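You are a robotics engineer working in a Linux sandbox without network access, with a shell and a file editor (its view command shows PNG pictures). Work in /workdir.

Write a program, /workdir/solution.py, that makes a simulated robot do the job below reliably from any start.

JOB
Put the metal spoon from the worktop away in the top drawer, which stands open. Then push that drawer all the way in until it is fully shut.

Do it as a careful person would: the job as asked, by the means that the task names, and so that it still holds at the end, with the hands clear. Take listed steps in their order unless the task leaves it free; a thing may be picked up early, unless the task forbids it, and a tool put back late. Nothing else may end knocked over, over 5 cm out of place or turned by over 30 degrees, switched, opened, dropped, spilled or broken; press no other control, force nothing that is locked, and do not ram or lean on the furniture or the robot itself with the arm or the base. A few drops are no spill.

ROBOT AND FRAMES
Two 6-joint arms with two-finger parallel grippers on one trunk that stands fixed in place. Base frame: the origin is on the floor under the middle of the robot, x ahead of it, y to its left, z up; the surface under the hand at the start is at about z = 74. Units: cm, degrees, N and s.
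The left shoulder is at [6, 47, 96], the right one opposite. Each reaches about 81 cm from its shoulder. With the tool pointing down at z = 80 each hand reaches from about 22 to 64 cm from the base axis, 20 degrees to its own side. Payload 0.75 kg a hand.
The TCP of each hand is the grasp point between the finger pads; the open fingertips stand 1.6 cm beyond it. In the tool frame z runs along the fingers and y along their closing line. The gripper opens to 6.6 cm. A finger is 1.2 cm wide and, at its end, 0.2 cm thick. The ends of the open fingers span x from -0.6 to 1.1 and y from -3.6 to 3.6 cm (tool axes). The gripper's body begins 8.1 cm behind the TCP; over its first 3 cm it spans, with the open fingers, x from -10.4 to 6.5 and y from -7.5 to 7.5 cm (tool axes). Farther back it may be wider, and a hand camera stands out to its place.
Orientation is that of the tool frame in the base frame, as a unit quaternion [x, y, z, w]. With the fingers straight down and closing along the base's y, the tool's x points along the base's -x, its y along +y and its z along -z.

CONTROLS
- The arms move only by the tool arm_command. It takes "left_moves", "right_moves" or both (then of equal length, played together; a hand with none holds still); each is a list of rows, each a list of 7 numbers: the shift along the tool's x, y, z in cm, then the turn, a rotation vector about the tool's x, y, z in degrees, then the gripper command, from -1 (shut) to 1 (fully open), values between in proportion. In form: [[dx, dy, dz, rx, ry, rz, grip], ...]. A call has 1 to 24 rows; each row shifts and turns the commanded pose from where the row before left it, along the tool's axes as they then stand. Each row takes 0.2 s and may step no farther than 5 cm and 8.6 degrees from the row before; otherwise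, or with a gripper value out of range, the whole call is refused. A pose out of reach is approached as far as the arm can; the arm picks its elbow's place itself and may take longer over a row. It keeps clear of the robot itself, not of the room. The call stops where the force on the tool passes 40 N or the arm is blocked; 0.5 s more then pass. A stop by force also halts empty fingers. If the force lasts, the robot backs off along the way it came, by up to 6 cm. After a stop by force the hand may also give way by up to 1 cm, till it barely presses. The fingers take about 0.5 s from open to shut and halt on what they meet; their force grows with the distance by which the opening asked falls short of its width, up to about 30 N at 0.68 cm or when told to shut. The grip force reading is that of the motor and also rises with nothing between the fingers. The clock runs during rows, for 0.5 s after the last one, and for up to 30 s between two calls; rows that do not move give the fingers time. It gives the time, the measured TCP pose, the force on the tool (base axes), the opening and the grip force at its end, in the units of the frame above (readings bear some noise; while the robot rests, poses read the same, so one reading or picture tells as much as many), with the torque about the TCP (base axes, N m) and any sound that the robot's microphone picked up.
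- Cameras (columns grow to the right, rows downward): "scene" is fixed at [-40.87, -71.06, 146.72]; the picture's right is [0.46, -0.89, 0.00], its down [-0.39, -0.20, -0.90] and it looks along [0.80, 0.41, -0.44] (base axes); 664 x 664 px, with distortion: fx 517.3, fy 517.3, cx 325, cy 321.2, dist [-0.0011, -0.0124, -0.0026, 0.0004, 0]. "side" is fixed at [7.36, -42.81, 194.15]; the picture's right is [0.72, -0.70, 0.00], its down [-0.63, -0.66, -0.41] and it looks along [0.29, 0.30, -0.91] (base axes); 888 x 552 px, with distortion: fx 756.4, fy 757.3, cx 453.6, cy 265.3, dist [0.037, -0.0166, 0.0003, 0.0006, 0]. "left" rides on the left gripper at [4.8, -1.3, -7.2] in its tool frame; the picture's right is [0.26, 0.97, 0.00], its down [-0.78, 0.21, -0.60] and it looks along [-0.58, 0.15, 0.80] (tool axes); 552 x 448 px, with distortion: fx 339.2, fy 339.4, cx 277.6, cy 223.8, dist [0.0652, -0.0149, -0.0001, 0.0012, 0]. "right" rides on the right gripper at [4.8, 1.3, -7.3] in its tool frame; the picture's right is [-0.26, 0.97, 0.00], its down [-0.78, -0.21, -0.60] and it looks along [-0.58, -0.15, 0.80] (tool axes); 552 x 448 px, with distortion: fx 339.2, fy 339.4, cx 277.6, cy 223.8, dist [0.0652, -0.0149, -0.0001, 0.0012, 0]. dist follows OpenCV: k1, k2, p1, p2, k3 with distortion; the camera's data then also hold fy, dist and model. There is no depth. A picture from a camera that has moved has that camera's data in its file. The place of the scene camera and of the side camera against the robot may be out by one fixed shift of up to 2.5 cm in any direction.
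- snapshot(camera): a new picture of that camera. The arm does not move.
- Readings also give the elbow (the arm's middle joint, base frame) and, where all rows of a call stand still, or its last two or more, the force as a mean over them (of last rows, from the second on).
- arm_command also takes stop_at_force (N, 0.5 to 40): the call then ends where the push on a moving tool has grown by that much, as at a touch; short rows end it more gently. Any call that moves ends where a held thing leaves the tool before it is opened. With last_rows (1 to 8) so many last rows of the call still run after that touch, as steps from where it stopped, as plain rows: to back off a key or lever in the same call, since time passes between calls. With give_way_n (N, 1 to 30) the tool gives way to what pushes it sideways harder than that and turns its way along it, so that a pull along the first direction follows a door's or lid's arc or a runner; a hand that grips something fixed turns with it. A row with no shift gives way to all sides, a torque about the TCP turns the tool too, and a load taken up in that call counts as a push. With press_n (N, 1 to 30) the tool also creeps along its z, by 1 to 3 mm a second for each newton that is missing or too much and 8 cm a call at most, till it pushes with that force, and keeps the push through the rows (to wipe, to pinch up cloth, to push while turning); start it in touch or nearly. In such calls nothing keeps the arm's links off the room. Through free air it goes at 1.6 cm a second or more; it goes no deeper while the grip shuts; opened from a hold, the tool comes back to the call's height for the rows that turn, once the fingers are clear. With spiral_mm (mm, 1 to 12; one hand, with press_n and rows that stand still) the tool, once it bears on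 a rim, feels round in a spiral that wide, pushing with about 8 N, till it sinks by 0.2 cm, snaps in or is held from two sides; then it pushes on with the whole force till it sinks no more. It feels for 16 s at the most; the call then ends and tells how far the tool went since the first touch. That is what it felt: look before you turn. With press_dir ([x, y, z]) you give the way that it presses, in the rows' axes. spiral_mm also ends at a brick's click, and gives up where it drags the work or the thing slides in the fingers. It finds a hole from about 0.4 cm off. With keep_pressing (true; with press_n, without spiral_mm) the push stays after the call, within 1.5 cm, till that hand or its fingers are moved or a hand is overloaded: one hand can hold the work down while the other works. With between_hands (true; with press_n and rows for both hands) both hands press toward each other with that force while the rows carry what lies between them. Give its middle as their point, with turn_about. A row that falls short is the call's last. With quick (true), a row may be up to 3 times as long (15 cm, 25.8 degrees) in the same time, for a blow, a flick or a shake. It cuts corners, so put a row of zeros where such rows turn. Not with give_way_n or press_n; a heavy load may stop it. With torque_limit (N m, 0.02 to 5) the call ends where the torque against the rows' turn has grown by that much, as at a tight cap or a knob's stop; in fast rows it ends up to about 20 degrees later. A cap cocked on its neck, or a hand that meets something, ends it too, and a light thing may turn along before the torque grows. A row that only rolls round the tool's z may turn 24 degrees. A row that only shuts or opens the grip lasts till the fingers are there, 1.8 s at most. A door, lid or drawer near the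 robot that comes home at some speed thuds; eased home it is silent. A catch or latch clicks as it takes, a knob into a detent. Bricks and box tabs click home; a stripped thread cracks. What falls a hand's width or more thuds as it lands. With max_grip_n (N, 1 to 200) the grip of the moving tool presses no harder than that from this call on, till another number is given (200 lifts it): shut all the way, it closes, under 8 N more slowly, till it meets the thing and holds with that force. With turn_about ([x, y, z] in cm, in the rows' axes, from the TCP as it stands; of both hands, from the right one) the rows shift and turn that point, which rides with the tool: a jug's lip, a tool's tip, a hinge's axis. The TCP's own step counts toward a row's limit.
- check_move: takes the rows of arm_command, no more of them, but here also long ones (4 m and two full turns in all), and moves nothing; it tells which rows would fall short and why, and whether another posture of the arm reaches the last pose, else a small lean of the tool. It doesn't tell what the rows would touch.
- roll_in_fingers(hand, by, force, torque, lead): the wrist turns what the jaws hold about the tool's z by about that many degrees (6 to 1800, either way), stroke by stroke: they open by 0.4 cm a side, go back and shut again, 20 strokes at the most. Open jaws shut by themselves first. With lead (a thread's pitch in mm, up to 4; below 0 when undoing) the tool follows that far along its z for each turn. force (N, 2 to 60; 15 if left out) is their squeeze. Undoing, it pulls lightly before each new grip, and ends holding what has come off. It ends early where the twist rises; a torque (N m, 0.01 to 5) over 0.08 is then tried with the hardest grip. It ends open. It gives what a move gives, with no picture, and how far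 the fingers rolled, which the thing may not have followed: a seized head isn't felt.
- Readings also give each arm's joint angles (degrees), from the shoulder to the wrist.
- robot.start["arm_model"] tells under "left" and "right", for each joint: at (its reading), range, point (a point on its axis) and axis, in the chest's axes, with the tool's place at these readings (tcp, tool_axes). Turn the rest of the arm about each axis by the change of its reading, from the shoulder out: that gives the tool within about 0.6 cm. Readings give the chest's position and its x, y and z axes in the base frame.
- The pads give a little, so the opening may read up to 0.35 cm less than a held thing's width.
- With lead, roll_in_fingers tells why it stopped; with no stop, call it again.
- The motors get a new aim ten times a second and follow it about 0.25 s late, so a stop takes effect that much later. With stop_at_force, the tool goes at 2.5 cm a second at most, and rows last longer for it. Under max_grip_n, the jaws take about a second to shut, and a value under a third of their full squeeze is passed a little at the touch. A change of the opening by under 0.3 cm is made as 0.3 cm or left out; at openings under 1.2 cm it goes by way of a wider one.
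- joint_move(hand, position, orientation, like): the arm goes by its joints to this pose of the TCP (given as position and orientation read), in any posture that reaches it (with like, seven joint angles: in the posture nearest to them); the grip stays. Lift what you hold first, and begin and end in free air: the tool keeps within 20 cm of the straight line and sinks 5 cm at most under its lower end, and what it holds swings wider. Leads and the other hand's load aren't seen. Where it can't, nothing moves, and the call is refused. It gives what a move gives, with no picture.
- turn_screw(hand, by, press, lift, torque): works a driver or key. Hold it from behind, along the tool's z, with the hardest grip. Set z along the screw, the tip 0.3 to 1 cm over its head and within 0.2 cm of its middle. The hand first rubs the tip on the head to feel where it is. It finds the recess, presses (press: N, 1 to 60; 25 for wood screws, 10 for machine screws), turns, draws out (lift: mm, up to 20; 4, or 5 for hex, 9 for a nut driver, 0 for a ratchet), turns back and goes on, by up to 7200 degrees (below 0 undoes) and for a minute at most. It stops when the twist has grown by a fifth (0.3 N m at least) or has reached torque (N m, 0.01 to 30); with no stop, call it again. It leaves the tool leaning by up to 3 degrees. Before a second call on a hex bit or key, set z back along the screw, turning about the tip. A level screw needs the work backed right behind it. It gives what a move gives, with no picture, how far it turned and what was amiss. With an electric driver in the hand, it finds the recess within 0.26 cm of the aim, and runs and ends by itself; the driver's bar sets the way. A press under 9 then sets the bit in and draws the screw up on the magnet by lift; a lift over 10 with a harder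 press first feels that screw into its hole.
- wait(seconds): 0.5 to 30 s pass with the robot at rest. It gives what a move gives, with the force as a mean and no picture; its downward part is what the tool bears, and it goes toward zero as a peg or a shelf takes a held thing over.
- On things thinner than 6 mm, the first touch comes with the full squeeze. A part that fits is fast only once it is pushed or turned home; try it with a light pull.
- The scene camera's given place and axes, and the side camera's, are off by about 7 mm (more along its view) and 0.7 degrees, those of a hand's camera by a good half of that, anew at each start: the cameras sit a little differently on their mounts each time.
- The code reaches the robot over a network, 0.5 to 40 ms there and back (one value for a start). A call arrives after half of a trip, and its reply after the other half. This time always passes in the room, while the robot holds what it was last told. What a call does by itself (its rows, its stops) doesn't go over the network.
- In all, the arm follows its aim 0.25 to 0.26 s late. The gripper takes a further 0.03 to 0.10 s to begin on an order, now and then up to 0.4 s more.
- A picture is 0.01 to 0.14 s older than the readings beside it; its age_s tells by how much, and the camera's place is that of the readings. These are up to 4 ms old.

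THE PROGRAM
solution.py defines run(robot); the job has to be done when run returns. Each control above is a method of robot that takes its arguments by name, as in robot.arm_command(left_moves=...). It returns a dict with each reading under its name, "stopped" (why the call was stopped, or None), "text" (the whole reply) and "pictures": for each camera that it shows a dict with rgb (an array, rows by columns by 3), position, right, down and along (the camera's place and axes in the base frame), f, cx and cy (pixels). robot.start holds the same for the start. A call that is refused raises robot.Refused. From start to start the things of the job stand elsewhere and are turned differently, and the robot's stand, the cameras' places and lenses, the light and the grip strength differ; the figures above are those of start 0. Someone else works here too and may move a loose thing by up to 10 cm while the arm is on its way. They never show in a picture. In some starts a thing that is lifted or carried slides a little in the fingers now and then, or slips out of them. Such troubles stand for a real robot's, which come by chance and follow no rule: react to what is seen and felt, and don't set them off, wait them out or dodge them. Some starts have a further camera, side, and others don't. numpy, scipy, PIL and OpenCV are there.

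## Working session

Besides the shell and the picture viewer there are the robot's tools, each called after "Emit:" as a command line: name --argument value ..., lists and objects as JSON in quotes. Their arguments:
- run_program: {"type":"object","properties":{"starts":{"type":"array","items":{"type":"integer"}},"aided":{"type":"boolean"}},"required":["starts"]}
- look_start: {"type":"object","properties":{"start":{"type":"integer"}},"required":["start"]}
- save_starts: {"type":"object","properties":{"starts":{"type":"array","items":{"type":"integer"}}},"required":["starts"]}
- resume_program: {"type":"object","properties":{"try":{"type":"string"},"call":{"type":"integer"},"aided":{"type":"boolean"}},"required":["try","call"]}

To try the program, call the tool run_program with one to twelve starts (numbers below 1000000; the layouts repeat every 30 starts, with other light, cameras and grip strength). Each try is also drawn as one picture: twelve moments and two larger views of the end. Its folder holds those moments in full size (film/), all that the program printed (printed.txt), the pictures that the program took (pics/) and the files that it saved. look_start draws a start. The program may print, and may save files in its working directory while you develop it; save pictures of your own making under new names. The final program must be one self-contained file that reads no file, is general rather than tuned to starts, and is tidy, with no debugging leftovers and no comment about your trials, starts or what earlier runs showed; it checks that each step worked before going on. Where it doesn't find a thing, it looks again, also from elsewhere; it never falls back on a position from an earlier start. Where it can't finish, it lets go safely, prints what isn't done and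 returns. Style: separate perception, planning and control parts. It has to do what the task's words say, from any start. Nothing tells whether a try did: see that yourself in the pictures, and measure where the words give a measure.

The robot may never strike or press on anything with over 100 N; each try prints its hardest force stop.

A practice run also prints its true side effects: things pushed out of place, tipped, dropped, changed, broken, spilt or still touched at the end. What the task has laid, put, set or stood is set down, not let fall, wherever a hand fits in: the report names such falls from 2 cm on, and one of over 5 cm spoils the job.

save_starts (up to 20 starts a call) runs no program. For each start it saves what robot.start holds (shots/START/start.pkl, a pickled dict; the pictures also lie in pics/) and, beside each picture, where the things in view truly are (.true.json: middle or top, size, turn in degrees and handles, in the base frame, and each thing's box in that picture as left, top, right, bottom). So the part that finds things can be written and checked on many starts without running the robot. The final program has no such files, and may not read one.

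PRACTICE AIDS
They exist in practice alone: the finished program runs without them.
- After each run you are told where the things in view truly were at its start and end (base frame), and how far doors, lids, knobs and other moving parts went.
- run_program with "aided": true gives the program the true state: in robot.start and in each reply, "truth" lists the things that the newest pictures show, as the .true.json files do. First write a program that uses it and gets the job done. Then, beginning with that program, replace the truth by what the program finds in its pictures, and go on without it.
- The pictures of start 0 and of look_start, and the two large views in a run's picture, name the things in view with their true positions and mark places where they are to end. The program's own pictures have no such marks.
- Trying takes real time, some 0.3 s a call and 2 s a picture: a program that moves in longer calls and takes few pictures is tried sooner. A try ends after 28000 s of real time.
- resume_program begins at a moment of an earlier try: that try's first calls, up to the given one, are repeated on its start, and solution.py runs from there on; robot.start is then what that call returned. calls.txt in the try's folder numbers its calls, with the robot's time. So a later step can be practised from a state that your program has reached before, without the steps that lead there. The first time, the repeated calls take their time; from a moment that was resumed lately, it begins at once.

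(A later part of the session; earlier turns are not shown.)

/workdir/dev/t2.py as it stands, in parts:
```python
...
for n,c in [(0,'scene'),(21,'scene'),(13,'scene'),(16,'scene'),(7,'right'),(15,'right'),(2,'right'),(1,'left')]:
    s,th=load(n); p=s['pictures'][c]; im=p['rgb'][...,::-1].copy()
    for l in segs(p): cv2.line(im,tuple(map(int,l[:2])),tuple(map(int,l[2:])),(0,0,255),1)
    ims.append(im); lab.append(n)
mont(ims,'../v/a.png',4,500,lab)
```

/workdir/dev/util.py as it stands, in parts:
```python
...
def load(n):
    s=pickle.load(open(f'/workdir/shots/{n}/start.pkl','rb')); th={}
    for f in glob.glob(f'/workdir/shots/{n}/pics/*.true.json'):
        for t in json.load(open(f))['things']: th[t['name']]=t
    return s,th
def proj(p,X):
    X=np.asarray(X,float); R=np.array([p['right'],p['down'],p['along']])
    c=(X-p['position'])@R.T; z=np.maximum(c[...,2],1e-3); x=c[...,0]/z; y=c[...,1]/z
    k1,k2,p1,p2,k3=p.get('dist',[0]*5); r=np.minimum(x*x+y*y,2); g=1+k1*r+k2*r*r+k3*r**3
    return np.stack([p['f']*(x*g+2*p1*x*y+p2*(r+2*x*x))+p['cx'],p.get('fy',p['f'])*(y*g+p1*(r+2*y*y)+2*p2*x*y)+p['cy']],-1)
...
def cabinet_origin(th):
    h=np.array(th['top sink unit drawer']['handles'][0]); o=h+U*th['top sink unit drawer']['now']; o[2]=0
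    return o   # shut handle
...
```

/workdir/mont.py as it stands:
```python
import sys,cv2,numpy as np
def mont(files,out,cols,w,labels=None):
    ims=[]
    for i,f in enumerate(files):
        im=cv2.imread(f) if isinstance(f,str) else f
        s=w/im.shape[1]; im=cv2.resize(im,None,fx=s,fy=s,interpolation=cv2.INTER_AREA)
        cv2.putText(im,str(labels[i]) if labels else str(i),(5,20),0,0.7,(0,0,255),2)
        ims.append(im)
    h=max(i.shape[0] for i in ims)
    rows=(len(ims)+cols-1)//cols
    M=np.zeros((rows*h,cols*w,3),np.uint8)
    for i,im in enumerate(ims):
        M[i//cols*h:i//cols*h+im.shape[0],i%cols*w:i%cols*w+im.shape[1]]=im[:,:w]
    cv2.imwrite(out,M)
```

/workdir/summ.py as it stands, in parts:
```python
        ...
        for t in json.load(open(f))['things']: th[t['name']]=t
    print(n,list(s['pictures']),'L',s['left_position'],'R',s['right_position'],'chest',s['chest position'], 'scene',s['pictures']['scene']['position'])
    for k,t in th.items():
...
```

View /workdir/v/a.png

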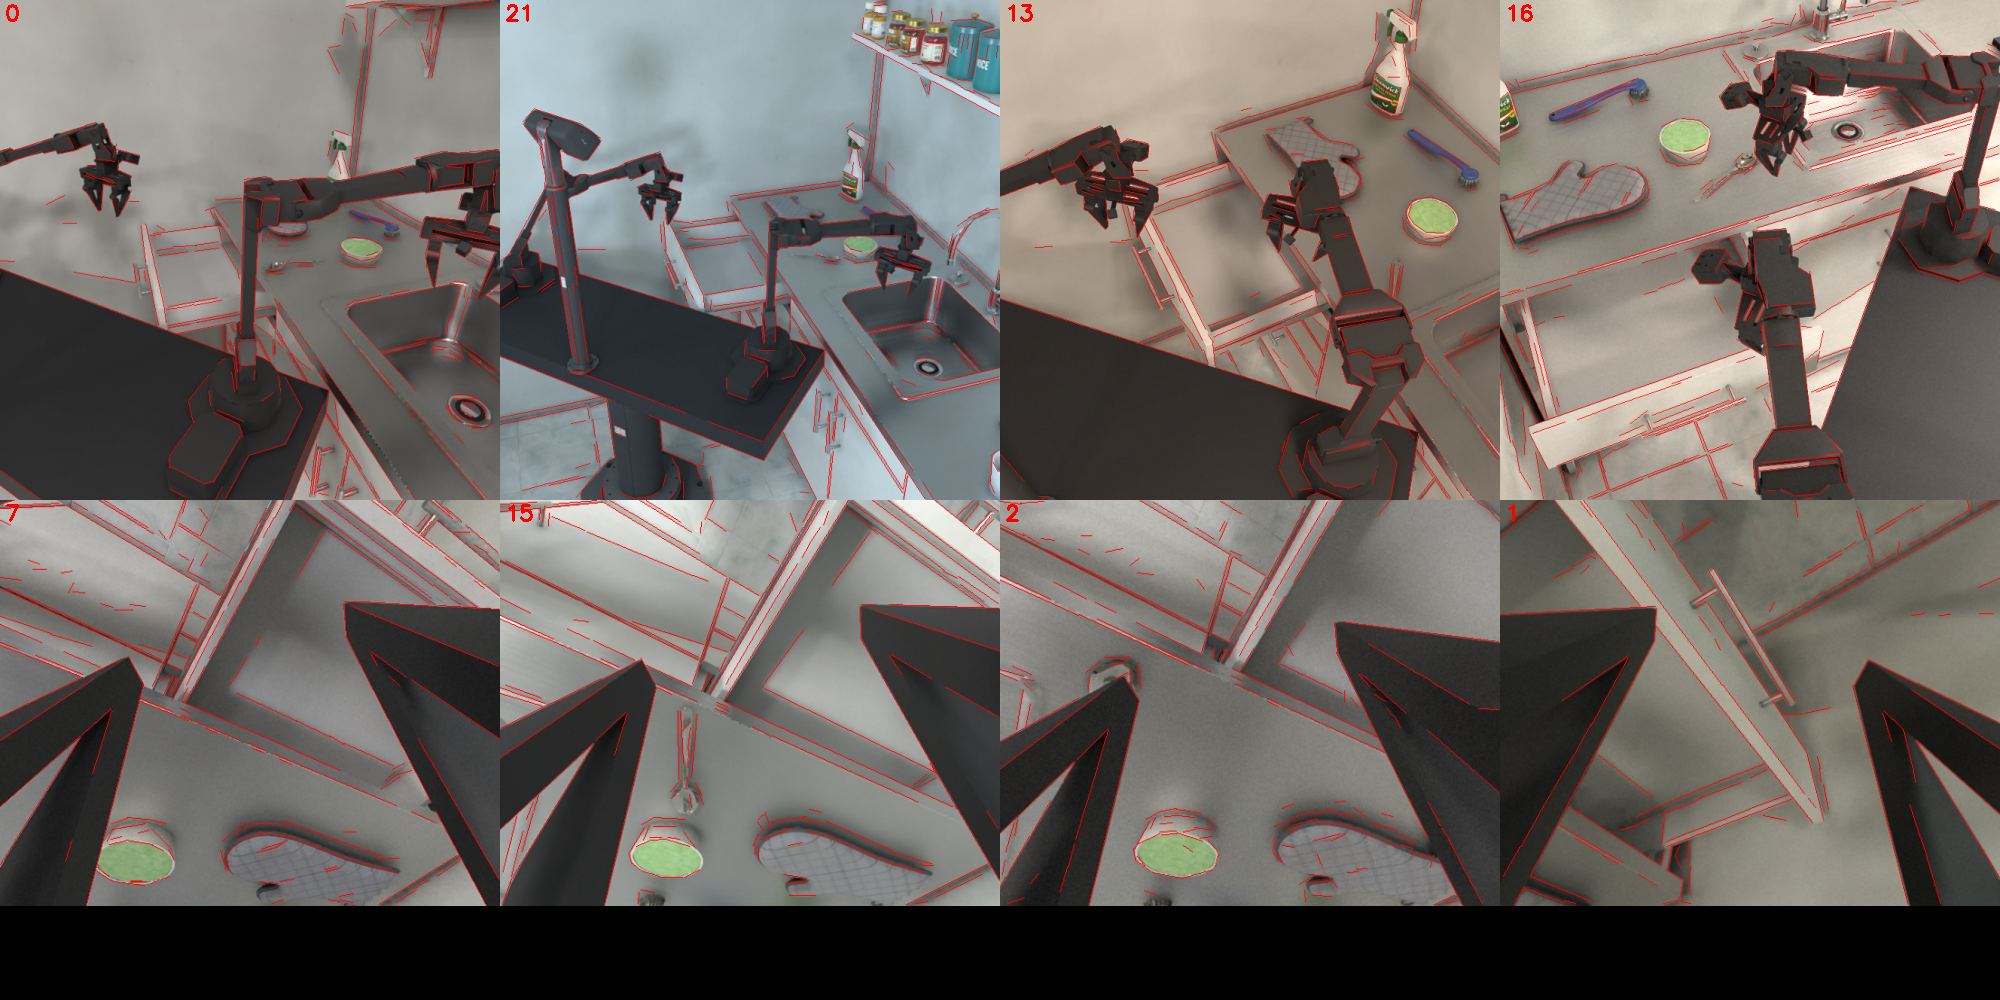

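```bash
cd /workdir/dev; cat > dims.py <<'E'
from util import *
from scipy.spatial.transform import Rotation as Rot
from scipy.optimize import least_squares
from scipy.spatial import cKDTree
def segs(p):
    g=cv2.cvtColor(p['rgb'],cv2.COLOR_RGB2GRAY).astype(np.float32)
    g=cv2.GaussianBlur(g,(0,0),0.6)
    g=np.clip(g*160/np.percentile(g,75),0,255).astype(np.uint8)
    L=cv2.createLineSegmentDetector(cv2.LSD_REFINE_STD,0.8,0.6,1.0).detect(g)[0].reshape(-1,4)
    L=L[np.hypot(*(L[:,:2]-L[:,2:]).T)>12]
    P=[];D=[]
    for l in L:
        n=np.hypot(*(l[2:]-l[:2])); d=(l[2:]-l[:2])/n
        t=np.arange(0,n,2.); P.append(l[:2]+t[:,None]*d); D.append(np.tile(d,(len(t),1)))
    return np.vstack(P),np.vstack(D)
D0=dict(edge=0.3,wb=88,end=30.5,face=3.2,back=5.0,ft=87.6,fb=73.4,fw=28,so=24.6,si=23.05,st=84.5,bi=6.8,sink=-41.5,sinku=9.5)
K=list(D0)
def lines(d,op):
    f=d['face']-op;b=d['back']-op;w=d['fw']
    L=[((d['edge'],-70,91),(d['edge'],d['end'],91)),((d['edge'],-70,d['wb']),(d['edge'],d['end'],d['wb'])),((d['edge'],d['end'],91),(50,d['end'],91)),
       ((f,-w,d['ft']),(f,w,d['ft'])),((b,-w,d['ft']),(b,w,d['ft'])),((f,-w,d['fb']),(f,w,d['fb'])),((-op,-9,80.5),(-op,9,80.5)),
       ((d['bi']-op,-23,76.8),(d['bi']-op,23,76.8)),((d['bi']-op,-23,d['st']),(d['bi']-op,23,d['st'])),((12,d['sink'],91),(55,d['sink'],91)),((d['sinku'],-44,91),(d['sinku'],-80,91))]
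    for s in(-1,1):
        L+=[((b,s*d['so'],d['st']),(5,s*d['so'],d['st'])),((b,s*d['si'],d['st']),(5,s*d['si'],d['st'])),((b,s*d['si'],76.8),(5,s*d['si'],76.8)),((f,s*w,d['fb']),(f,s*w,d['ft'])),((b,s*w,d['fb']),(b,s*w,d['ft']))]
    return np.array(L,float)
def boxes(d,op):
    return np.array([[(d['edge'],-150,d['wb']),(63,d['end'],91)],[(d['face']-op,-d['fw'],d['fb']),(d['back']-op,d['fw'],d['ft'])],
     [(d['back']-op,-d['so'],75),(40,-d['si'],d['st'])],[(d['back']-op,d['si'],75),(40,d['so'],d['st'])],[(d['back']-op,-d['so'],75),(d['bi']-op,d['so'],d['st'])]])
def visible(P,c,B):
    r=c-P; ok=np.ones(len(P),bool)
    for lo,hi in B:
        a=(lo+.15-P)/r;b=(hi-.15-P)/r
        t0=np.minimum(a,b).max(1);t1=np.maximum(a,b).min(1)
        ok&=~((t0<t1)&(t1>0))
    return ok
N=np.array([max(4,int(np.linalg.norm(b-a)/1.5)) for a,b in lines(D0,32)]); IDX=np.repeat(np.arange(len(N)),N); TT=np.concatenate([(np.arange(n)+.5)/n for n in N])[:,None]
def pts(d,op):
    L=lines(d,op)[IDX]; return L[:,0]*(1-TT)+L[:,1]*TT,(L[:,1]-L[:,0])/np.linalg.norm(L[:,1]-L[:,0],axis=1)[:,None]
M=np.array([U,V,[0,0,1]])
def cam(p,x):
    R=Rot.from_rotvec(np.radians(x[:3])).as_matrix(); q=dict(p)
    for k in('right','down','along'): q[k]=R@p[k]
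    q['position']=p['position']+x[3:6]; return q
class View:
    def __init__(s,p,o,op,hand):
        s.p=p;s.o=o;s.op=op;s.P,s.D=segs(p);s.x=np.zeros(6);s.sig=np.array([4,4,3,.7,.7,.7]) if hand else np.array([.6,.6,.6,1.3,1.3,1.3])
        a=np.arctan2(s.D[:,1],s.D[:,0])*2; s.tree=cKDTree(np.c_[s.P,np.cos(a)*30,np.sin(a)*30])
    def match(s,d,x,r):
        P,T=pts(d,s.op); q=cam(s.p,x); W=s.o+P@M
        vis=visible(P,M@(q['position']-s.o),boxes(d,s.op))&((W-q['position'])@q['along']>3)
        a=proj(q,W); t=proj(q,W+T@M*.1)-a; an=np.arctan2(t[:,1],t[:,0])*2
        dist,i=s.tree.query(np.c_[a,np.cos(an)*30,np.sin(an)*30])
        ok=vis&(dist<r); s.vis=vis
        return np.flatnonzero(ok),s.P[i[ok]],s.D[i[ok]][:,::-1]*[1,-1],np.exp(-dist[vis]**2/8).sum()
    def res(s,d,x,m):
        P,_=pts(d,s.op); return ((proj(cam(s.p,x),s.o+P[m[0]]@M)-m[1])*m[2]).sum(1)
    def fit(s,d,x,rs):
        for r in rs:
            m=s.match(d,x,r)
            if len(m[0])<5: break
            x=least_squares(lambda x:np.r_[s.res(d,x,m)/(r/3)*.5,x/s.sig],x,loss='cauchy',max_nfev=4).x
        return s.match(d,x,3)[3]-.5*((x/s.sig)**2).sum(),x
    def multi(s,d,n,rng):
        c=[s.x]+[rng.normal(size=6)*s.sig for _ in range(n*20)]
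        c=[s.x]+sorted(c,key=lambda x:-s.match(d,x,3)[3])[:n]
        s.sc,s.x=max((s.fit(d,x,(14,9,6,4)) for x in c),key=lambda t:t[0])
    def draw(s,d):
        im=s.p['rgb'][...,::-1].copy(); P,_=pts(d,s.op); m=s.match(d,s.x,3)
        for i,a in enumerate(proj(cam(s.p,s.x),s.o+P@M)):
            if s.vis[i]: cv2.circle(im,(int(a[0]*16),int(a[1]*16)),16,(0,200,0) if i in m[0] else (0,0,255),-1,16,4)
        return im
if __name__=='__main__':
    rng=np.random.default_rng(0); Vs=[]
    for n in range(30):
        s,th=load(n)
        for c,p in s['pictures'].items():
            if c=='right' and s['right_position'][1]<-60 or c=='left' and s['left_position'][1]>30: continue
            v=View(p,cabinet_origin(th),32,c in('left','right')); v.name=f'{n}{c}'; Vs.append(v)
    d=dict(D0)
    for it in range(3):
        for v in Vs: v.multi(d,4,rng)
        G=[v for v in Vs if v.sc>60]
        for r in (6,4,4,3):
            ms=[v.match(d,v.x,r) for v in G]
            # Schur-style: eliminate the camera poses
            A=[];b=[]
            for v,m in zip(G,ms):
                r0=v.res(d,v.x,m); w=1/np.sqrt(1+(r0/1.0)**2)*.5
                Jx=np.array([(v.res(d,v.x+e*1e-3,m)-r0)/1e-3 for e in np.eye(6)]).T
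                Jd=np.array([(v.res({**d,k:d[k]+1e-3},v.x,m)-r0)/1e-3 for k in K]).T
                Jx=np.vstack([Jx*w[:,None],np.diag(1/v.sig)]);Jd=np.vstack([Jd*w[:,None],np.zeros((6,len(K)))]);rr=np.r_[r0*w,v.x/v.sig]
                Pi=np.linalg.pinv(Jx); A.append(Jd-Jx@Pi@Jd); b.append(rr-Jx@Pi@rr)
            dd=np.linalg.lstsq(np.vstack(A),-np.concatenate(b),rcond=None)[0]
            d={k:d[k]+e for k,e in zip(K,dd)}
            for v in G: v.sc,v.x=v.fit(d,v.x,(r,r))
        print(len(G),len(Vs),np.mean([v.sc for v in Vs]),{k:round(float(x),2) for k,x in d.items()},flush=True)
    pickle.dump((d,[(v.name,v.sc,v.x) for v in Vs]),open('dims.pkl','wb'))
    for v in Vs:
        if v.name[-1]=='t' or int(v.name[:-5] if v.name.endswith('scene') else v.name[:-4])<8: print(v.name,int(v.sc),v.x)
    S=[v for v in Vs if v.name in('0side','16scene','7right','1left','14side','18scene')]
    mont([v.draw(d) for v in S],'../v/a.png',3,660,[v.name for v in S])
E
export OMP_NUM_THREADS=1; time python3 dims.py
```

```text
95 109 173.4947588037763 {'edge': -0.26, 'wb': 88.26, 'end': 30.14, 'face': 3.4, 'back': 5.16, 'ft': 88.16, 'fb': 73.95, 'fw': 27.33, 'so': 24.26, 'si': 22.78, 'st': 84.99, 'bi': 6.6, 'sink': -40.62, 'sinku': 8.82}
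96 109 177.44599357037038 {'edge': -0.32, 'wb': 88.29, 'end': 30.13, 'face': 3.46, 'back': 5.22, 'ft': 88.12, 'fb': 73.94, 'fw': 27.29, 'so': 24.24, 'si': 22.78, 'st': 85.04, 'bi': 6.56, 'sink': -40.38, 'sinku': 8.75}
99 109 178.43540627039775 {'edge': -0.31, 'wb': 88.29, 'end': 30.17, 'face': 3.5, 'back': 5.26, 'ft': 88.06, 'fb': 73.86, 'fw': 27.32, 'so': 24.28, 'si': 22.83, 'st': 85.03, 'bi': 6.58, 'sink': -40.34, 'sinku': 8.79}
0scene 187 [-1.74 -1.64  0.28  0.26  3.   -3.49]
0left 166 [ 3.   -1.9  -2.84  0.14 -0.15 -0.11]
0side 249 [ 0.33  0.35  0.2   0.3  -0.23 -1.  ]
1scene 254 [ 0.27  0.21  0.39 -0.62 -1.14 -0.24]
1right 90 [ 1.67 -1.15 -0.59 -0.26  0.1   0.01]
1left 197 [ 1.63  0.68  0.66  0.36 -0.36  0.26]
1side 155 [-0.08  0.13  0.44  0.69  0.61 -1.52]
2scene 221 [ 0.81  0.4   0.41  0.05 -1.03 -2.64]
2right 63 [-0.17 -0.14 -1.4   0.44  1.97  0.34]
2side 146 [ 0.04  0.41 -0.1   1.57  0.14 -0.26]
3scene 203 [-0.17 -0.22 -0.34  1.65 -0.4  -2.32]
3right 19 [-5.18  7.24  5.23 -0.11 -0.12  0.03]
3left 188 [ 0.78 -4.52 -1.36  0.29 -0.19 -0.94]
3side 272 [-0.1  -1.31  0.25 -3.16  0.66 -1.69]
4scene 165 [-0.58  0.4   0.71 -0.12  1.16 -1.61]
4right 67 [ 0.77 -1.59  1.17 -0.44 -0.71 -2.21]
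4left 160 [ 1.54 -0.78  2.47  0.29  0.08  0.33]
4side 260 [ 2.23  0.72 -0.02  0.01 -3.   -1.86]
5scene 269 [ 0.38  0.05  0.12  2.5  -0.97 -1.83]
5right 33 [ 4.16 -0.85 -1.06  0.55  0.05 -0.81]
5left 162 [ 1.2  -1.84  0.54  0.07  0.35  1.17]
5side 278 [ 0.47 -0.26  0.05 -0.76  0.04 -1.56]
6scene 203 [ 0.54  0.79  0.51  0.54  0.53 -0.28]
6right 61 [-0.7   0.55  0.69  0.69 -0.31 -0.34]
6left 162 [-0.2   0.83 -0.35 -0.1   0.47  0.03]
6side 207 [-0.08 -0.03 -0.18 -0.18  0.44  0.85]
7scene 166 [ 0.05  0.84  0.03 -0.75  0.2  -1.31]
7right 141 [ 4.52  3.09 -0.04  0.69  0.34  1.03]
7side 227 [-0.71 -0.89 -0.17 -1.84  1.92 -1.71]
8right 23 [ 1.52  0.2   0.38  0.68  0.   -0.1 ]
8left 149 [ 5.39 -2.01  6.98  0.39  0.5  -0.98]
9right 50 [ 0.46 -1.25 -0.02 -0.31  0.03  0.17]
9left 133 [-3.19  0.72 -1.32 -0.99 -0.16  0.88]
10right 93 [ 0.26 -2.17 -0.13  0.64  2.01  0.44]
11right 18 [ 4.05  0.94 -0.42  0.9   0.06 -0.9 ]
11left 153 [ 1.58  0.7  -2.12  0.3   0.71  0.52]
12right 58 [0.67 1.85 0.73 0.26 0.35 0.73]
12left 182 [-2.39 -2.02  2.91 -0.02 -0.54 -0.01]
13right 48 [ 4.03 -0.35  0.39 -0.46 -0.24  0.08]
13left 174 [1.12 3.35 3.53 0.03 0.47 1.19]
14right 60 [ 0.28  1.13 -0.37  0.13 -0.33  0.23]
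15right 124 [-1.26  2.18 -1.76  1.55  1.92  0.63]
15left 203 [-2.47  0.74 -3.55 -0.67 -0.13  0.23]
16right 23 [ 2.81 -0.53 -2.35  0.27 -1.46  0.35]
16left 183 [-0.11  1.15  0.55 -0.15  0.19 -0.17]
17right 71 [1.44 0.53 2.52 0.08 0.04 1.12]
17left 188 [ 2.06 -4.88  1.44  0.4  -0.44 -1.  ]
18left 204 [-5.95  1.48  3.73 -1.03  0.32  0.39]
19right 26 [ 1.35  0.16 -0.89  0.37 -0.17 -0.04]
20right 76 [ 3.73 -0.37 -0.93 -0.66  0.06  0.61]
20left 173 [ 0.3   0.02  2.55 -0.39 -0.23  0.9 ]
21left 147 [-0.23  1.57 -2.36 -0.37  0.11  0.82]
22right 97 [-1.26 -0.99 -0.08  0.88  1.98  0.72]
23right 102 [-1.36 -1.49  0.38  2.27  0.82  0.27]
23left 164 [ 0.55  2.07 -2.09 -0.2   0.    1.41]
24right 144 [ 3.41  1.08 -0.17 -0.36 -0.27  1.34]
24left 175 [ 1.32  0.62  0.74 -0.2  -0.15  0.45]
25right 51 [ 6.57  1.46 -3.96  0.45 -0.28 -0.31]
25left 158 [-0.02 -0.42 -1.21  0.16  0.21  0.29]
26right 94 [ 0.66 -0.15  1.29  0.4   0.41  0.01]
26left 158 [ 1.35 -2.54  0.9   0.18  0.28 -0.16]
27right 79 [ 3.54  3.22 -2.42  0.77 -0.09  0.21]
28right 35 [ 0.65 -0.57 -0.24  0.25  2.06 -0.27]
28left 195 [ 0.91  0.02 -2.44  0.06  0.06  0.33]
29right 127 [ 0.55  2.4   1.41  0.71 -0.46  0.1 ]
real	1m10.792s
user	1m10.359s
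sys	0m0.404s
```

View /workdir/v/a.png

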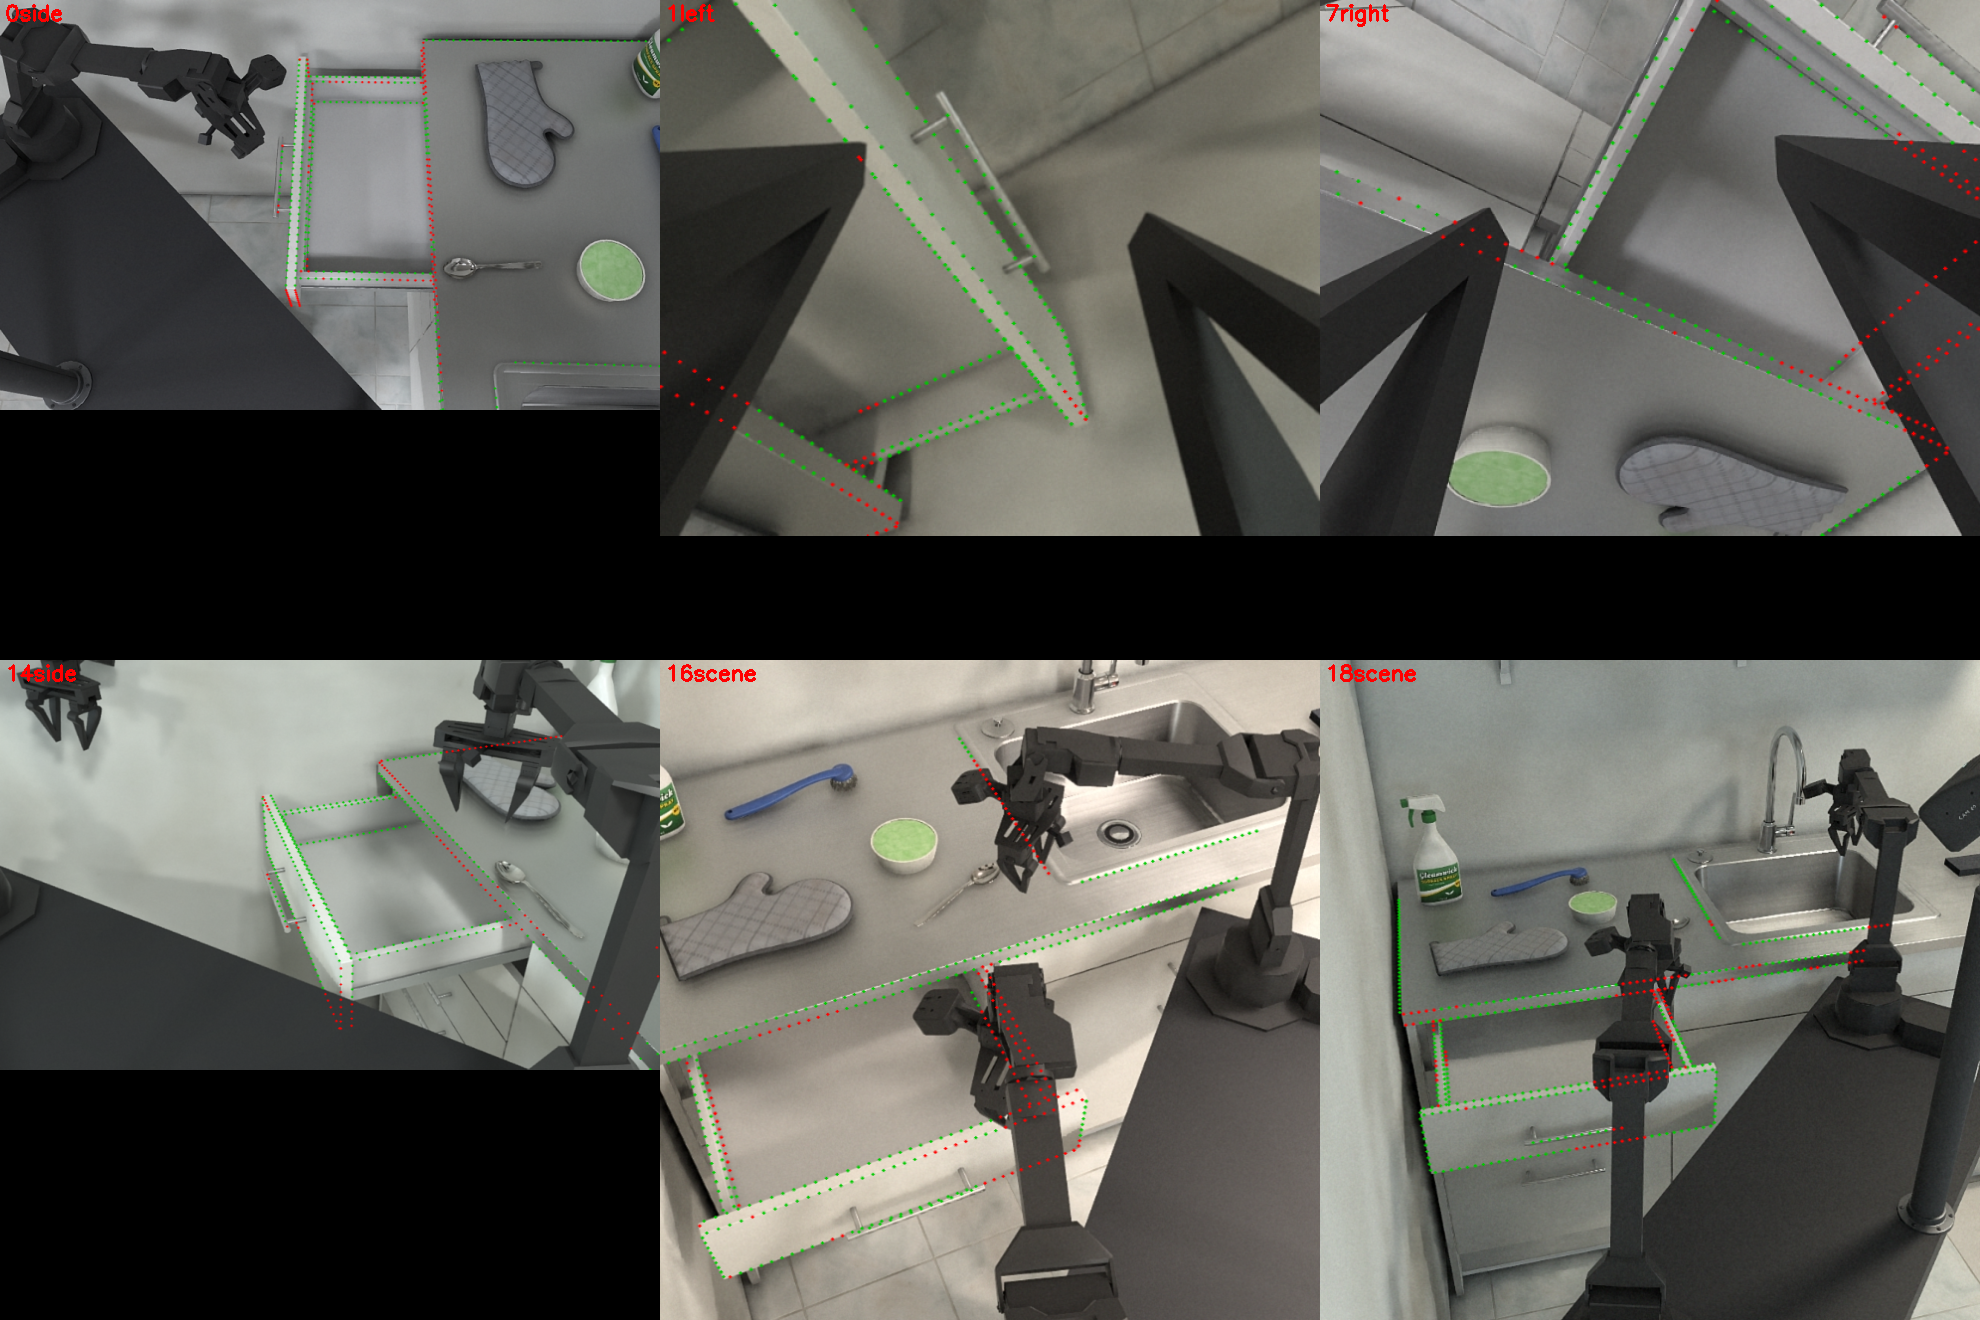

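```bash
cd /workdir/dev; cat > t3.py <<'E'
from util import *
from dims import cam
d,X=pickle.load(open('dims.pkl','rb')); X={n:x for n,s,x in X}
ims=[]
for n,c in [(0,'side'),(1,'side'),(13,'side'),(8,'right'),(25,'right'),(24,'scene')]:
    s,th=load(n); p=cam(s['pictures'][c],X[f'{n}{c}']*(c!='right')); sp=th['spoon']; a=np.radians(sp['yaw'])
    e=np.array([np.cos(a),np.sin(a),0]); f=np.array([-e[1],e[0],0]); res=32
    u=np.arange(-13,13,1/res); v=np.arange(-4.5,4.5,1/res)
    m=proj(p,np.array(sp['centre'])+u[None,:,None]*e+v[:,None,None]*f).astype(np.float32)
    im=cv2.remap(p['rgb'][...,::-1],m[...,0],m[...,1],cv2.INTER_CUBIC)
    for k in range(26): cv2.line(im,(k*res,0),(k*res,8+8*((k-13)%5==0)),(0,0,255))
    ims.append(im)
for n,c in [(9,'side'),(14,'side')]:
    s,th=load(n); b=[t for t in json.load(open(f'../shots/{n}/pics/000_{c}.true.json'))['things'] if t['name']=='spoon'][0]['box']
    im=s['pictures'][c]['rgb'][max(0,b[1]-5):b[3]+5,b[0]-10:b[2]+10,::-1]; k=min(832/im.shape[1],288/im.shape[0]); im=cv2.resize(im,None,fx=k,fy=k,interpolation=cv2.INTER_CUBIC)
    o=np.zeros((288,832,3),np.uint8); o[:im.shape[0],:im.shape[1]]=im; ims.append(o)
mont(ims,'../v/a.png',2,832)
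E
python3 t3.py
```

```text
(no output)
```

View /workdir/v/a.png

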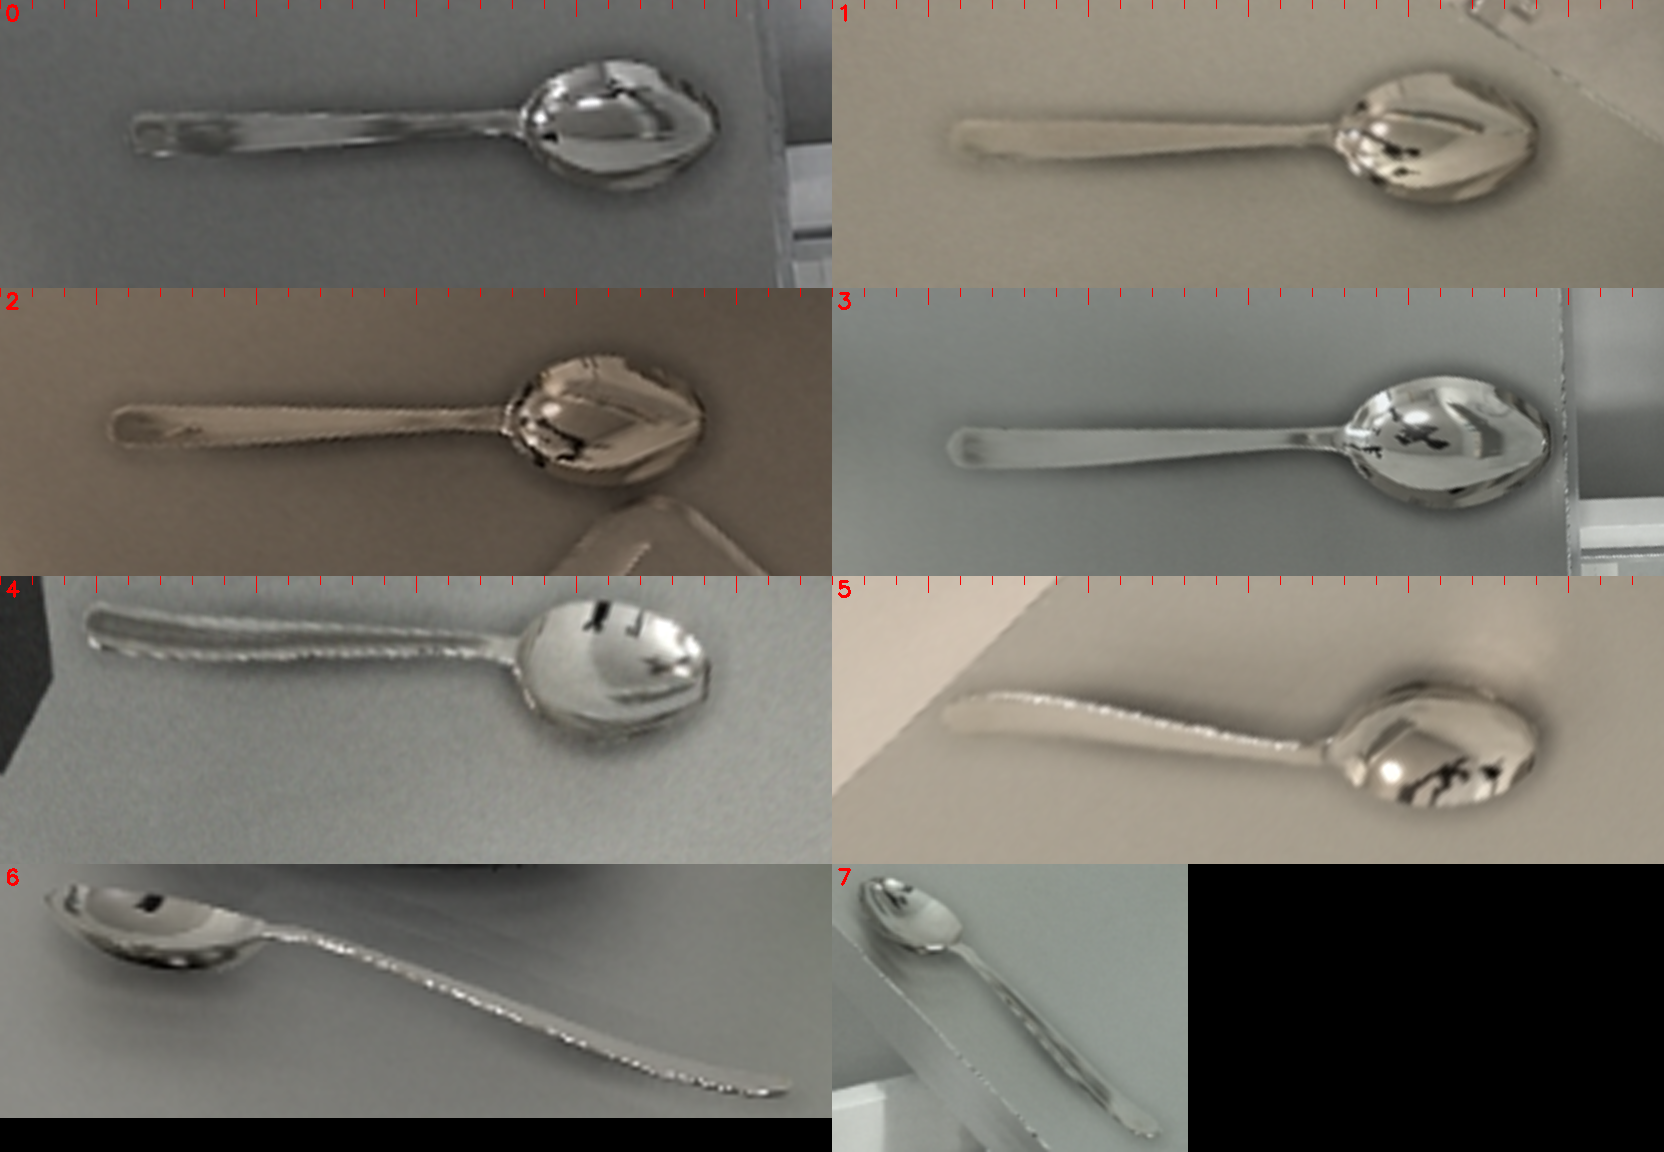

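```bash
cd /workdir; cat > dev/base.py <<'E'
import numpy as np, pickle, time
from collections import namedtuple
from scipy.spatial.transform import Rotation
np.set_printoptions(precision=2, suppress=True, linewidth=200)
UP=np.array([0,0,1.])
Pose=namedtuple('Pose','position heading lean')
def level(deg):
    a=np.radians(deg); return np.array([np.cos(a),np.sin(a),0.])
def bearing(v): return np.degrees(np.arctan2(v[1],v[0]))
def wrap(a): return (a+180)%360-180
def axes(pose):
    h=level(pose.heading); R=np.column_stack([-h,np.cross(UP,h),-UP])
    return Rotation.from_rotvec(np.cross(pose.lean,UP),degrees=True).as_matrix()@R
class Arm:
    def __init__(s,robot,side,log):
        s.r=robot; s.side=side; s.grip=1.0; s.last=robot.start; s.log=log; s.truth={}
        s.shoulder=np.array(robot.start['arm_model'][side]['point'][1])+robot.start['chest position']
        s.see(robot.start)
    def see(s,r):
        for t in r.get('truth',[]): s.truth[t['name']]=t
    @property
    def p(s): return np.array(s.last[s.side+'_position'],float)
    @property
    def R(s): return Rotation.from_quat(s.last[s.side+'_orientation']).as_matrix()
    @property
    def pose(s):
        R=s.R; z=R[:,2]; lean=level(bearing(z))*np.degrees(np.arccos(min(1,-z[2])))
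        x=Rotation.from_rotvec(np.cross(UP,lean),degrees=True).apply(R[:,0])
        b=bearing(s.p-20*z-s.shoulder)
        return Pose(s.p,b+wrap(bearing(-x)-b),lean)
    def reach(s,p,heading,lean=np.zeros(3)):
        p=np.array(p,float); out=level(bearing(p-s.shoulder))
        for a in range(0,60):
            q=Pose(p,heading,lean+a*out); w=p-20*axes(q)[:,2]-s.shoulder
            if np.linalg.norm(w)<58: break
        b=bearing(w)
        return q._replace(heading=b+np.clip(wrap(heading-b),-170,170))
    def show(s,tag):
        l=s.last; k=s.side+'_'; s.see(l); q=s.pose
        d=s.truth.get('top sink unit drawer',{}); sp=s.truth.get('spoon',{})
        print(f"{tag:7s} t={l['clock']:.1f} p={s.p} h={q.heading:.0f} ln={q.lean[:2].round(0)} F={l[k+'force']} w={l[k+'gripper_width']} q={np.round(l[k+'joint angles'])[[0,1,3,4,5,6]]} dr={d.get('now')} sp={sp.get('centre')},{sp.get('tilt')}",l['stopped'] or '',*[x for x in l['text'].split('\n') if ':' not in x or not x.startswith(('left','right','chest','clock'))])
        s.log.append((tag,{a:b for a,b in l.items() if a!='pictures'},{}))
    def rows(s,goals,step=3.0,turn=7.0):
        a=s.pose; out=[]; p,R=s.p,s.R
        for b in goals:
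            n=int(max(1,np.ceil(np.linalg.norm(b.position-a.position)/step),np.ceil((abs(b.heading-a.heading)+np.linalg.norm(b.lean-a.lean))/turn)))
            for i in range(1,n+1):
                q=Pose(*(x+(y-x)*i/n for x,y in zip(a,b))); Q=axes(q)
                out.append([*map(float,R.T@(q.position-p)),*map(float,Rotation.from_matrix(R.T@Q).as_rotvec(degrees=True)),s.grip]); p,R=q.position,Q
            a=b
        return out
    def send(s,rows,tag='',**kw):
        for i in range(0,len(rows),24):
            s.last=s.r.arm_command(**{s.side+'_moves':rows[i:i+24]},**kw)
            s.show(tag)
            if s.last['stopped']: break
    def go(s,*goals,step=3.0,tag='go',**kw):
        s.send(s.rows(goals,step),tag,**kw)
    def still(s,n,tag,**kw): s.send([[0,0,0,0,0,0,s.grip]]*n,tag,**kw)
    def snap(s,cam=None,tag=''):
        r=s.r.snapshot(camera=cam or s.side); s.see(r)
        s.log.append(('snap '+tag,{**{a:b for a,b in s.last.items() if a!='pictures'},'truth':list(s.truth.values())},dict(r['pictures'])))
        return r
E
cat > dev/e2.py <<'E'
def run(robot):
    log=[]
    try: main(robot,log)
    finally: pickle.dump(log,open('log.pkl','wb'))
def main(robot,log):
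    a=Arm(robot,'right',log); l=Arm(robot,'left',log); T=a.truth
    d=T['top sink unit drawer']; U=level(-45); V=level(45); O=np.array(d['handles'][0])+U*32; O[2]=0
    W=lambda u,v,z:O+u*U+v*V+z*UP
    l.go(l.reach(l.shoulder+U*25+UP*16,-45),tag='park'); l.snap(tag='park')
    for b,h in ((45,45),(45,0),(20,20),(20,-40),(70,45)):
        a.go(a.reach(a.shoulder+level(b)*34+UP*23,h),tag='survey'); a.snap(tag='survey')
    a.snap('scene','survey')
    for k in range(3):
        sp=T['spoon']; g=np.array(sp['centre']); h=sp['yaw']
        a.go(a.reach([*(g-level(h)*8)[:2],109],h),tag='hover'); a.snap(tag='hover')
        a.go(a.reach([*(g-level(h)*3)[:2],101],h),tag='mid'); a.snap(tag='mid')
        a.grip=0.3
        q=a.reach([*g[:2],98],h)
        a.go(q._replace(position=np.array([*g[:2],95.5])),step=1.5,tag='low'); a.snap(tag='low')
        if np.linalg.norm(np.array(T['spoon']['centre'])-g)<1: break
        a.grip=1; a.go(a.reach(a.p+8*UP,h),tag='up')
    for i in range(3): a.still(6,'press',press_n=2)
    a.snap(tag='touch')
    a.send([[0,0,-0.4,0,0,0,a.grip]],'ease')
    a.grip=-1; a.still(3,'close'); a.snap(tag='closed')
    a.go(a.reach(a.p+7*UP,h),step=1.5,tag='lift'); a.snap(tag='held')
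    hb=bearing(W(-13.5,-9,0)-a.shoulder)
    a.go(a.reach(W(4,-19,99.5),45),a.reach(W(-13.5,-9,98),45),step=2,tag='carry'); a.snap(tag='held')
    a.go(a.reach(W(-13.5,-9,82),45),step=1.5,tag='lower'); a.snap(tag='held')
    for i in range(3): a.still(6,'press',press_n=2)
    a.snap(tag='held')
    a.grip=0; a.still(3,'open')
    a.go(a.reach(a.p+4*UP,45),step=1,tag='rise')
    a.grip=1
    a.go(a.reach(W(-13.5,-15,98),45),tag='rise'); a.snap(tag='placed'); a.snap('scene','placed')
    a.grip=-1
    def push(u,z=82.5):
        tilt=np.interp(u,[-24,-6],[25,65])
        return a.reach(W(u,-15,z),HEAD,U*tilt)
    HEAD=45
    print(robot.check_move(right_moves=a.rows([push(-34,98),push(-34),push(-24),push(-15),push(-6),push(3)],30,40))['text'])
    a.go(push(-34,98),tag='front'); a.go(push(-34),step=2,tag='down'); a.snap(tag='front'); a.snap('side','front')
    for u in (-30,-27,-24,-18,-12,-6,-3):
        a.go(push(u),step=1,tag='push')
    a.snap(tag='ajar'); l.snap(tag='ajar')
    for i in range(4): a.still(8,'shut',press_n=10,press_dir=list(map(float,a.R.T@U)))
    a.snap(tag='shut'); a.snap('side','shut'); a.snap('scene','shut')
    a.go(push(-8),step=2,tag='back'); a.grip=1
    a.go(a.reach(W(-25,-20,100),-20),tag='away'); a.snap(tag='shut'); l.snap(tag='shut')
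E
cat dev/base.py dev/e2.py > solution.py
```

```text
(no output)
```

Emit:
run_program --starts '[1]' --aided true

```text
start 1: the program ran to its end; ended at 99 s after 76 calls; force stops 0; side effects: none; picture: runs/004_start1/film.png
truly, at the start (base frame, cm): spoon middle [48.6, -36.1, 91.9], turned -168.0 degrees; top sink unit drawer inside top [61.9, -11.8, 76.8], turned -135.0 degrees; top sink unit drawer middle [57.2, -7.1, 78.7], slid to 32.0 (shut 0.0, open 47.5)
truly, at the end (base frame, cm): spoon middle [46.6, -40.6, 91.9], turned -162.0 degrees; top sink unit drawer middle [79.9, -29.7, 78.7], slid to -0.0 (shut 0.0, open 47.5)
truly, parts that move: top sink unit drawer slides from 0 (shut) to 475 (open) mm: 320 at the start, -0 to 320 on the way, -0 at the end; second sink unit drawer slides from 0 (shut) to 475 (open) mm: 0 at the start, 0 to 0 on the way, 0 at the end; third sink unit drawer slides from 0 (shut) to 475 (open) mm: 0 at the start, 0 to 0 on the way, 0 at the end
.6, 91.9],17 
rise    t=68.4 p=[ 42.47 -13.36  98.38] h=45 ln=[0. 0.] F=[7.6, 9.2, -3.3] w=6.59 q=[43. 28. 64.  0. 87. -2.] dr=32.0 sp=[46.6, -40.6, 91.9],17 
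every row is in reach
front   t=70.4 p=[27.98  0.5  99.65] h=44 ln=[ 21. -11.] F=[-7.5, -26.1, -8.1] w=0.0 q=[ 74.  39.  46. -24.  99.  26.] dr=32.0 sp=[46.6, -40.6, 91.9],17 
down    t=72.7 p=[27.95  1.21 82.82] h=45 ln=[ 18. -18.] F=[-6.7, -20.9, 3.6] w=0.0 q=[ 74.  54.  52. -22.  87.  32.] dr=32.0 sp=[46.6, -40.6, 91.9],17 
push    t=74.3 p=[30.54 -1.96 80.38] h=45 ln=[ 17. -19.] F=[9.0, 25.1, -6.3] w=0.0 q=[ 70.  52.  61. -22.  81.  31.] dr=32.0 sp=[46.6, -40.6, 91.9],17 
push    t=75.6 p=[32.16 -3.55 82.16] h=46 ln=[ 17. -18.] F=[5.7, 27.0, -8.6] w=0.0 q=[ 68.  47.  67. -23.  78.  29.] dr=31.23 sp=[46.6, -40.6, 91.9],17 
push    t=76.9 p=[34.84 -6.07 82.63] h=45 ln=[ 17. -17.] F=[7.5, 24.3, -6.4] w=0.0 q=[ 64.  44.  72. -24.  74.  27.] dr=27.56 sp=[46.6, -40.6, 91.9],17 
push    t=78.9 p=[39.49 -9.93 83.79] h=45 ln=[ 28. -25.] F=[2.7, 12.4, -2.8] w=0.0 q=[ 62.  44.  74. -38.  76.  31.] dr=21.25 sp=[46.6, -40.6, 91.9],17 
push    t=80.8 p=[ 43.85 -14.22  83.89] h=45 ln=[ 37. -35.] F=[-0.3, 6.2, 4.9] w=0.0 q=[ 59.  46.  77. -51.  78.  35.] dr=14.85 sp=[46.6, -40.6, 91.9],17 
push    t=82.9 p=[ 47.51 -18.87  82.51] h=45 ln=[ 46. -46.] F=[-1.4, 6.2, 5.2] w=0.0 q=[ 55.  51.  79. -64.  82.  40.] dr=8.72 sp=[46.6, -40.6, 91.9],17 
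push    t=84.2 p=[ 49.71 -21.18  82.04] h=45 ln=[ 46. -47.] F=[3.9, 9.9, -0.1] w=0.0 q=[ 51.  51.  80. -67.  79.  40.] dr=5.52 sp=[46.6, -40.6, 91.9],17 
shut    t=86.4 p=[ 50.8  -22.34  81.77] h=45 ln=[ 46. -47.] F=[3.9, 12.5, -1.0] w=0.0 q=[ 50.  51.  80. -68.  78.  40.] dr=3.95 sp=[46.6, -40.6, 91.9],17 
shut    t=88.5 p=[ 51.87 -23.47  81.62] h=45 ln=[ 46. -47.] F=[5.5, 14.2, -1.7] w=0.0 q=[ 48.  52.  81. -69.  76.  40.] dr=2.41 sp=[46.6, -40.6, 91.9],17 
shut    t=90.7 p=[ 53.41 -25.36  81.44] h=45 ln=[ 45. -47.] F=[2.3, 8.3, -2.0] w=0.0 q=[ 45.  52.  81. -70.  75.  39.] dr=-0.0 sp=[46.6, -40.6, 91.9],17  heard: click
shut    t=92.8 p=[ 53.56 -25.24  81.32] h=46 ln=[ 45. -47.] F=[-5.5, 10.8, 0.3] w=0.0 q=[ 45.  52.  81. -71.  74.  39.] dr=-0.0 sp=[46.6, -40.6, 91.9],17 
back    t=94.6 p=[ 47.12 -19.26  81.32] h=46 ln=[ 42. -44.] F=[-1.3, -4.2, -8.9] w=0.0 q=[ 54.  51.  80. -61.  79.  38.] dr=-0.0 sp=[46.6, -40.6, 91.9],17 
away    t=98.9 p=[ 30.52  -8.71 100.11] h=-20 ln=[ 1. -0.] F=[-0.7, -0.9, -8.4] w=6.57 q=[58. 19. 75. -1. 85. 78.] dr=-0.0 sp=[46.6, -40.6, 91.9],17
```

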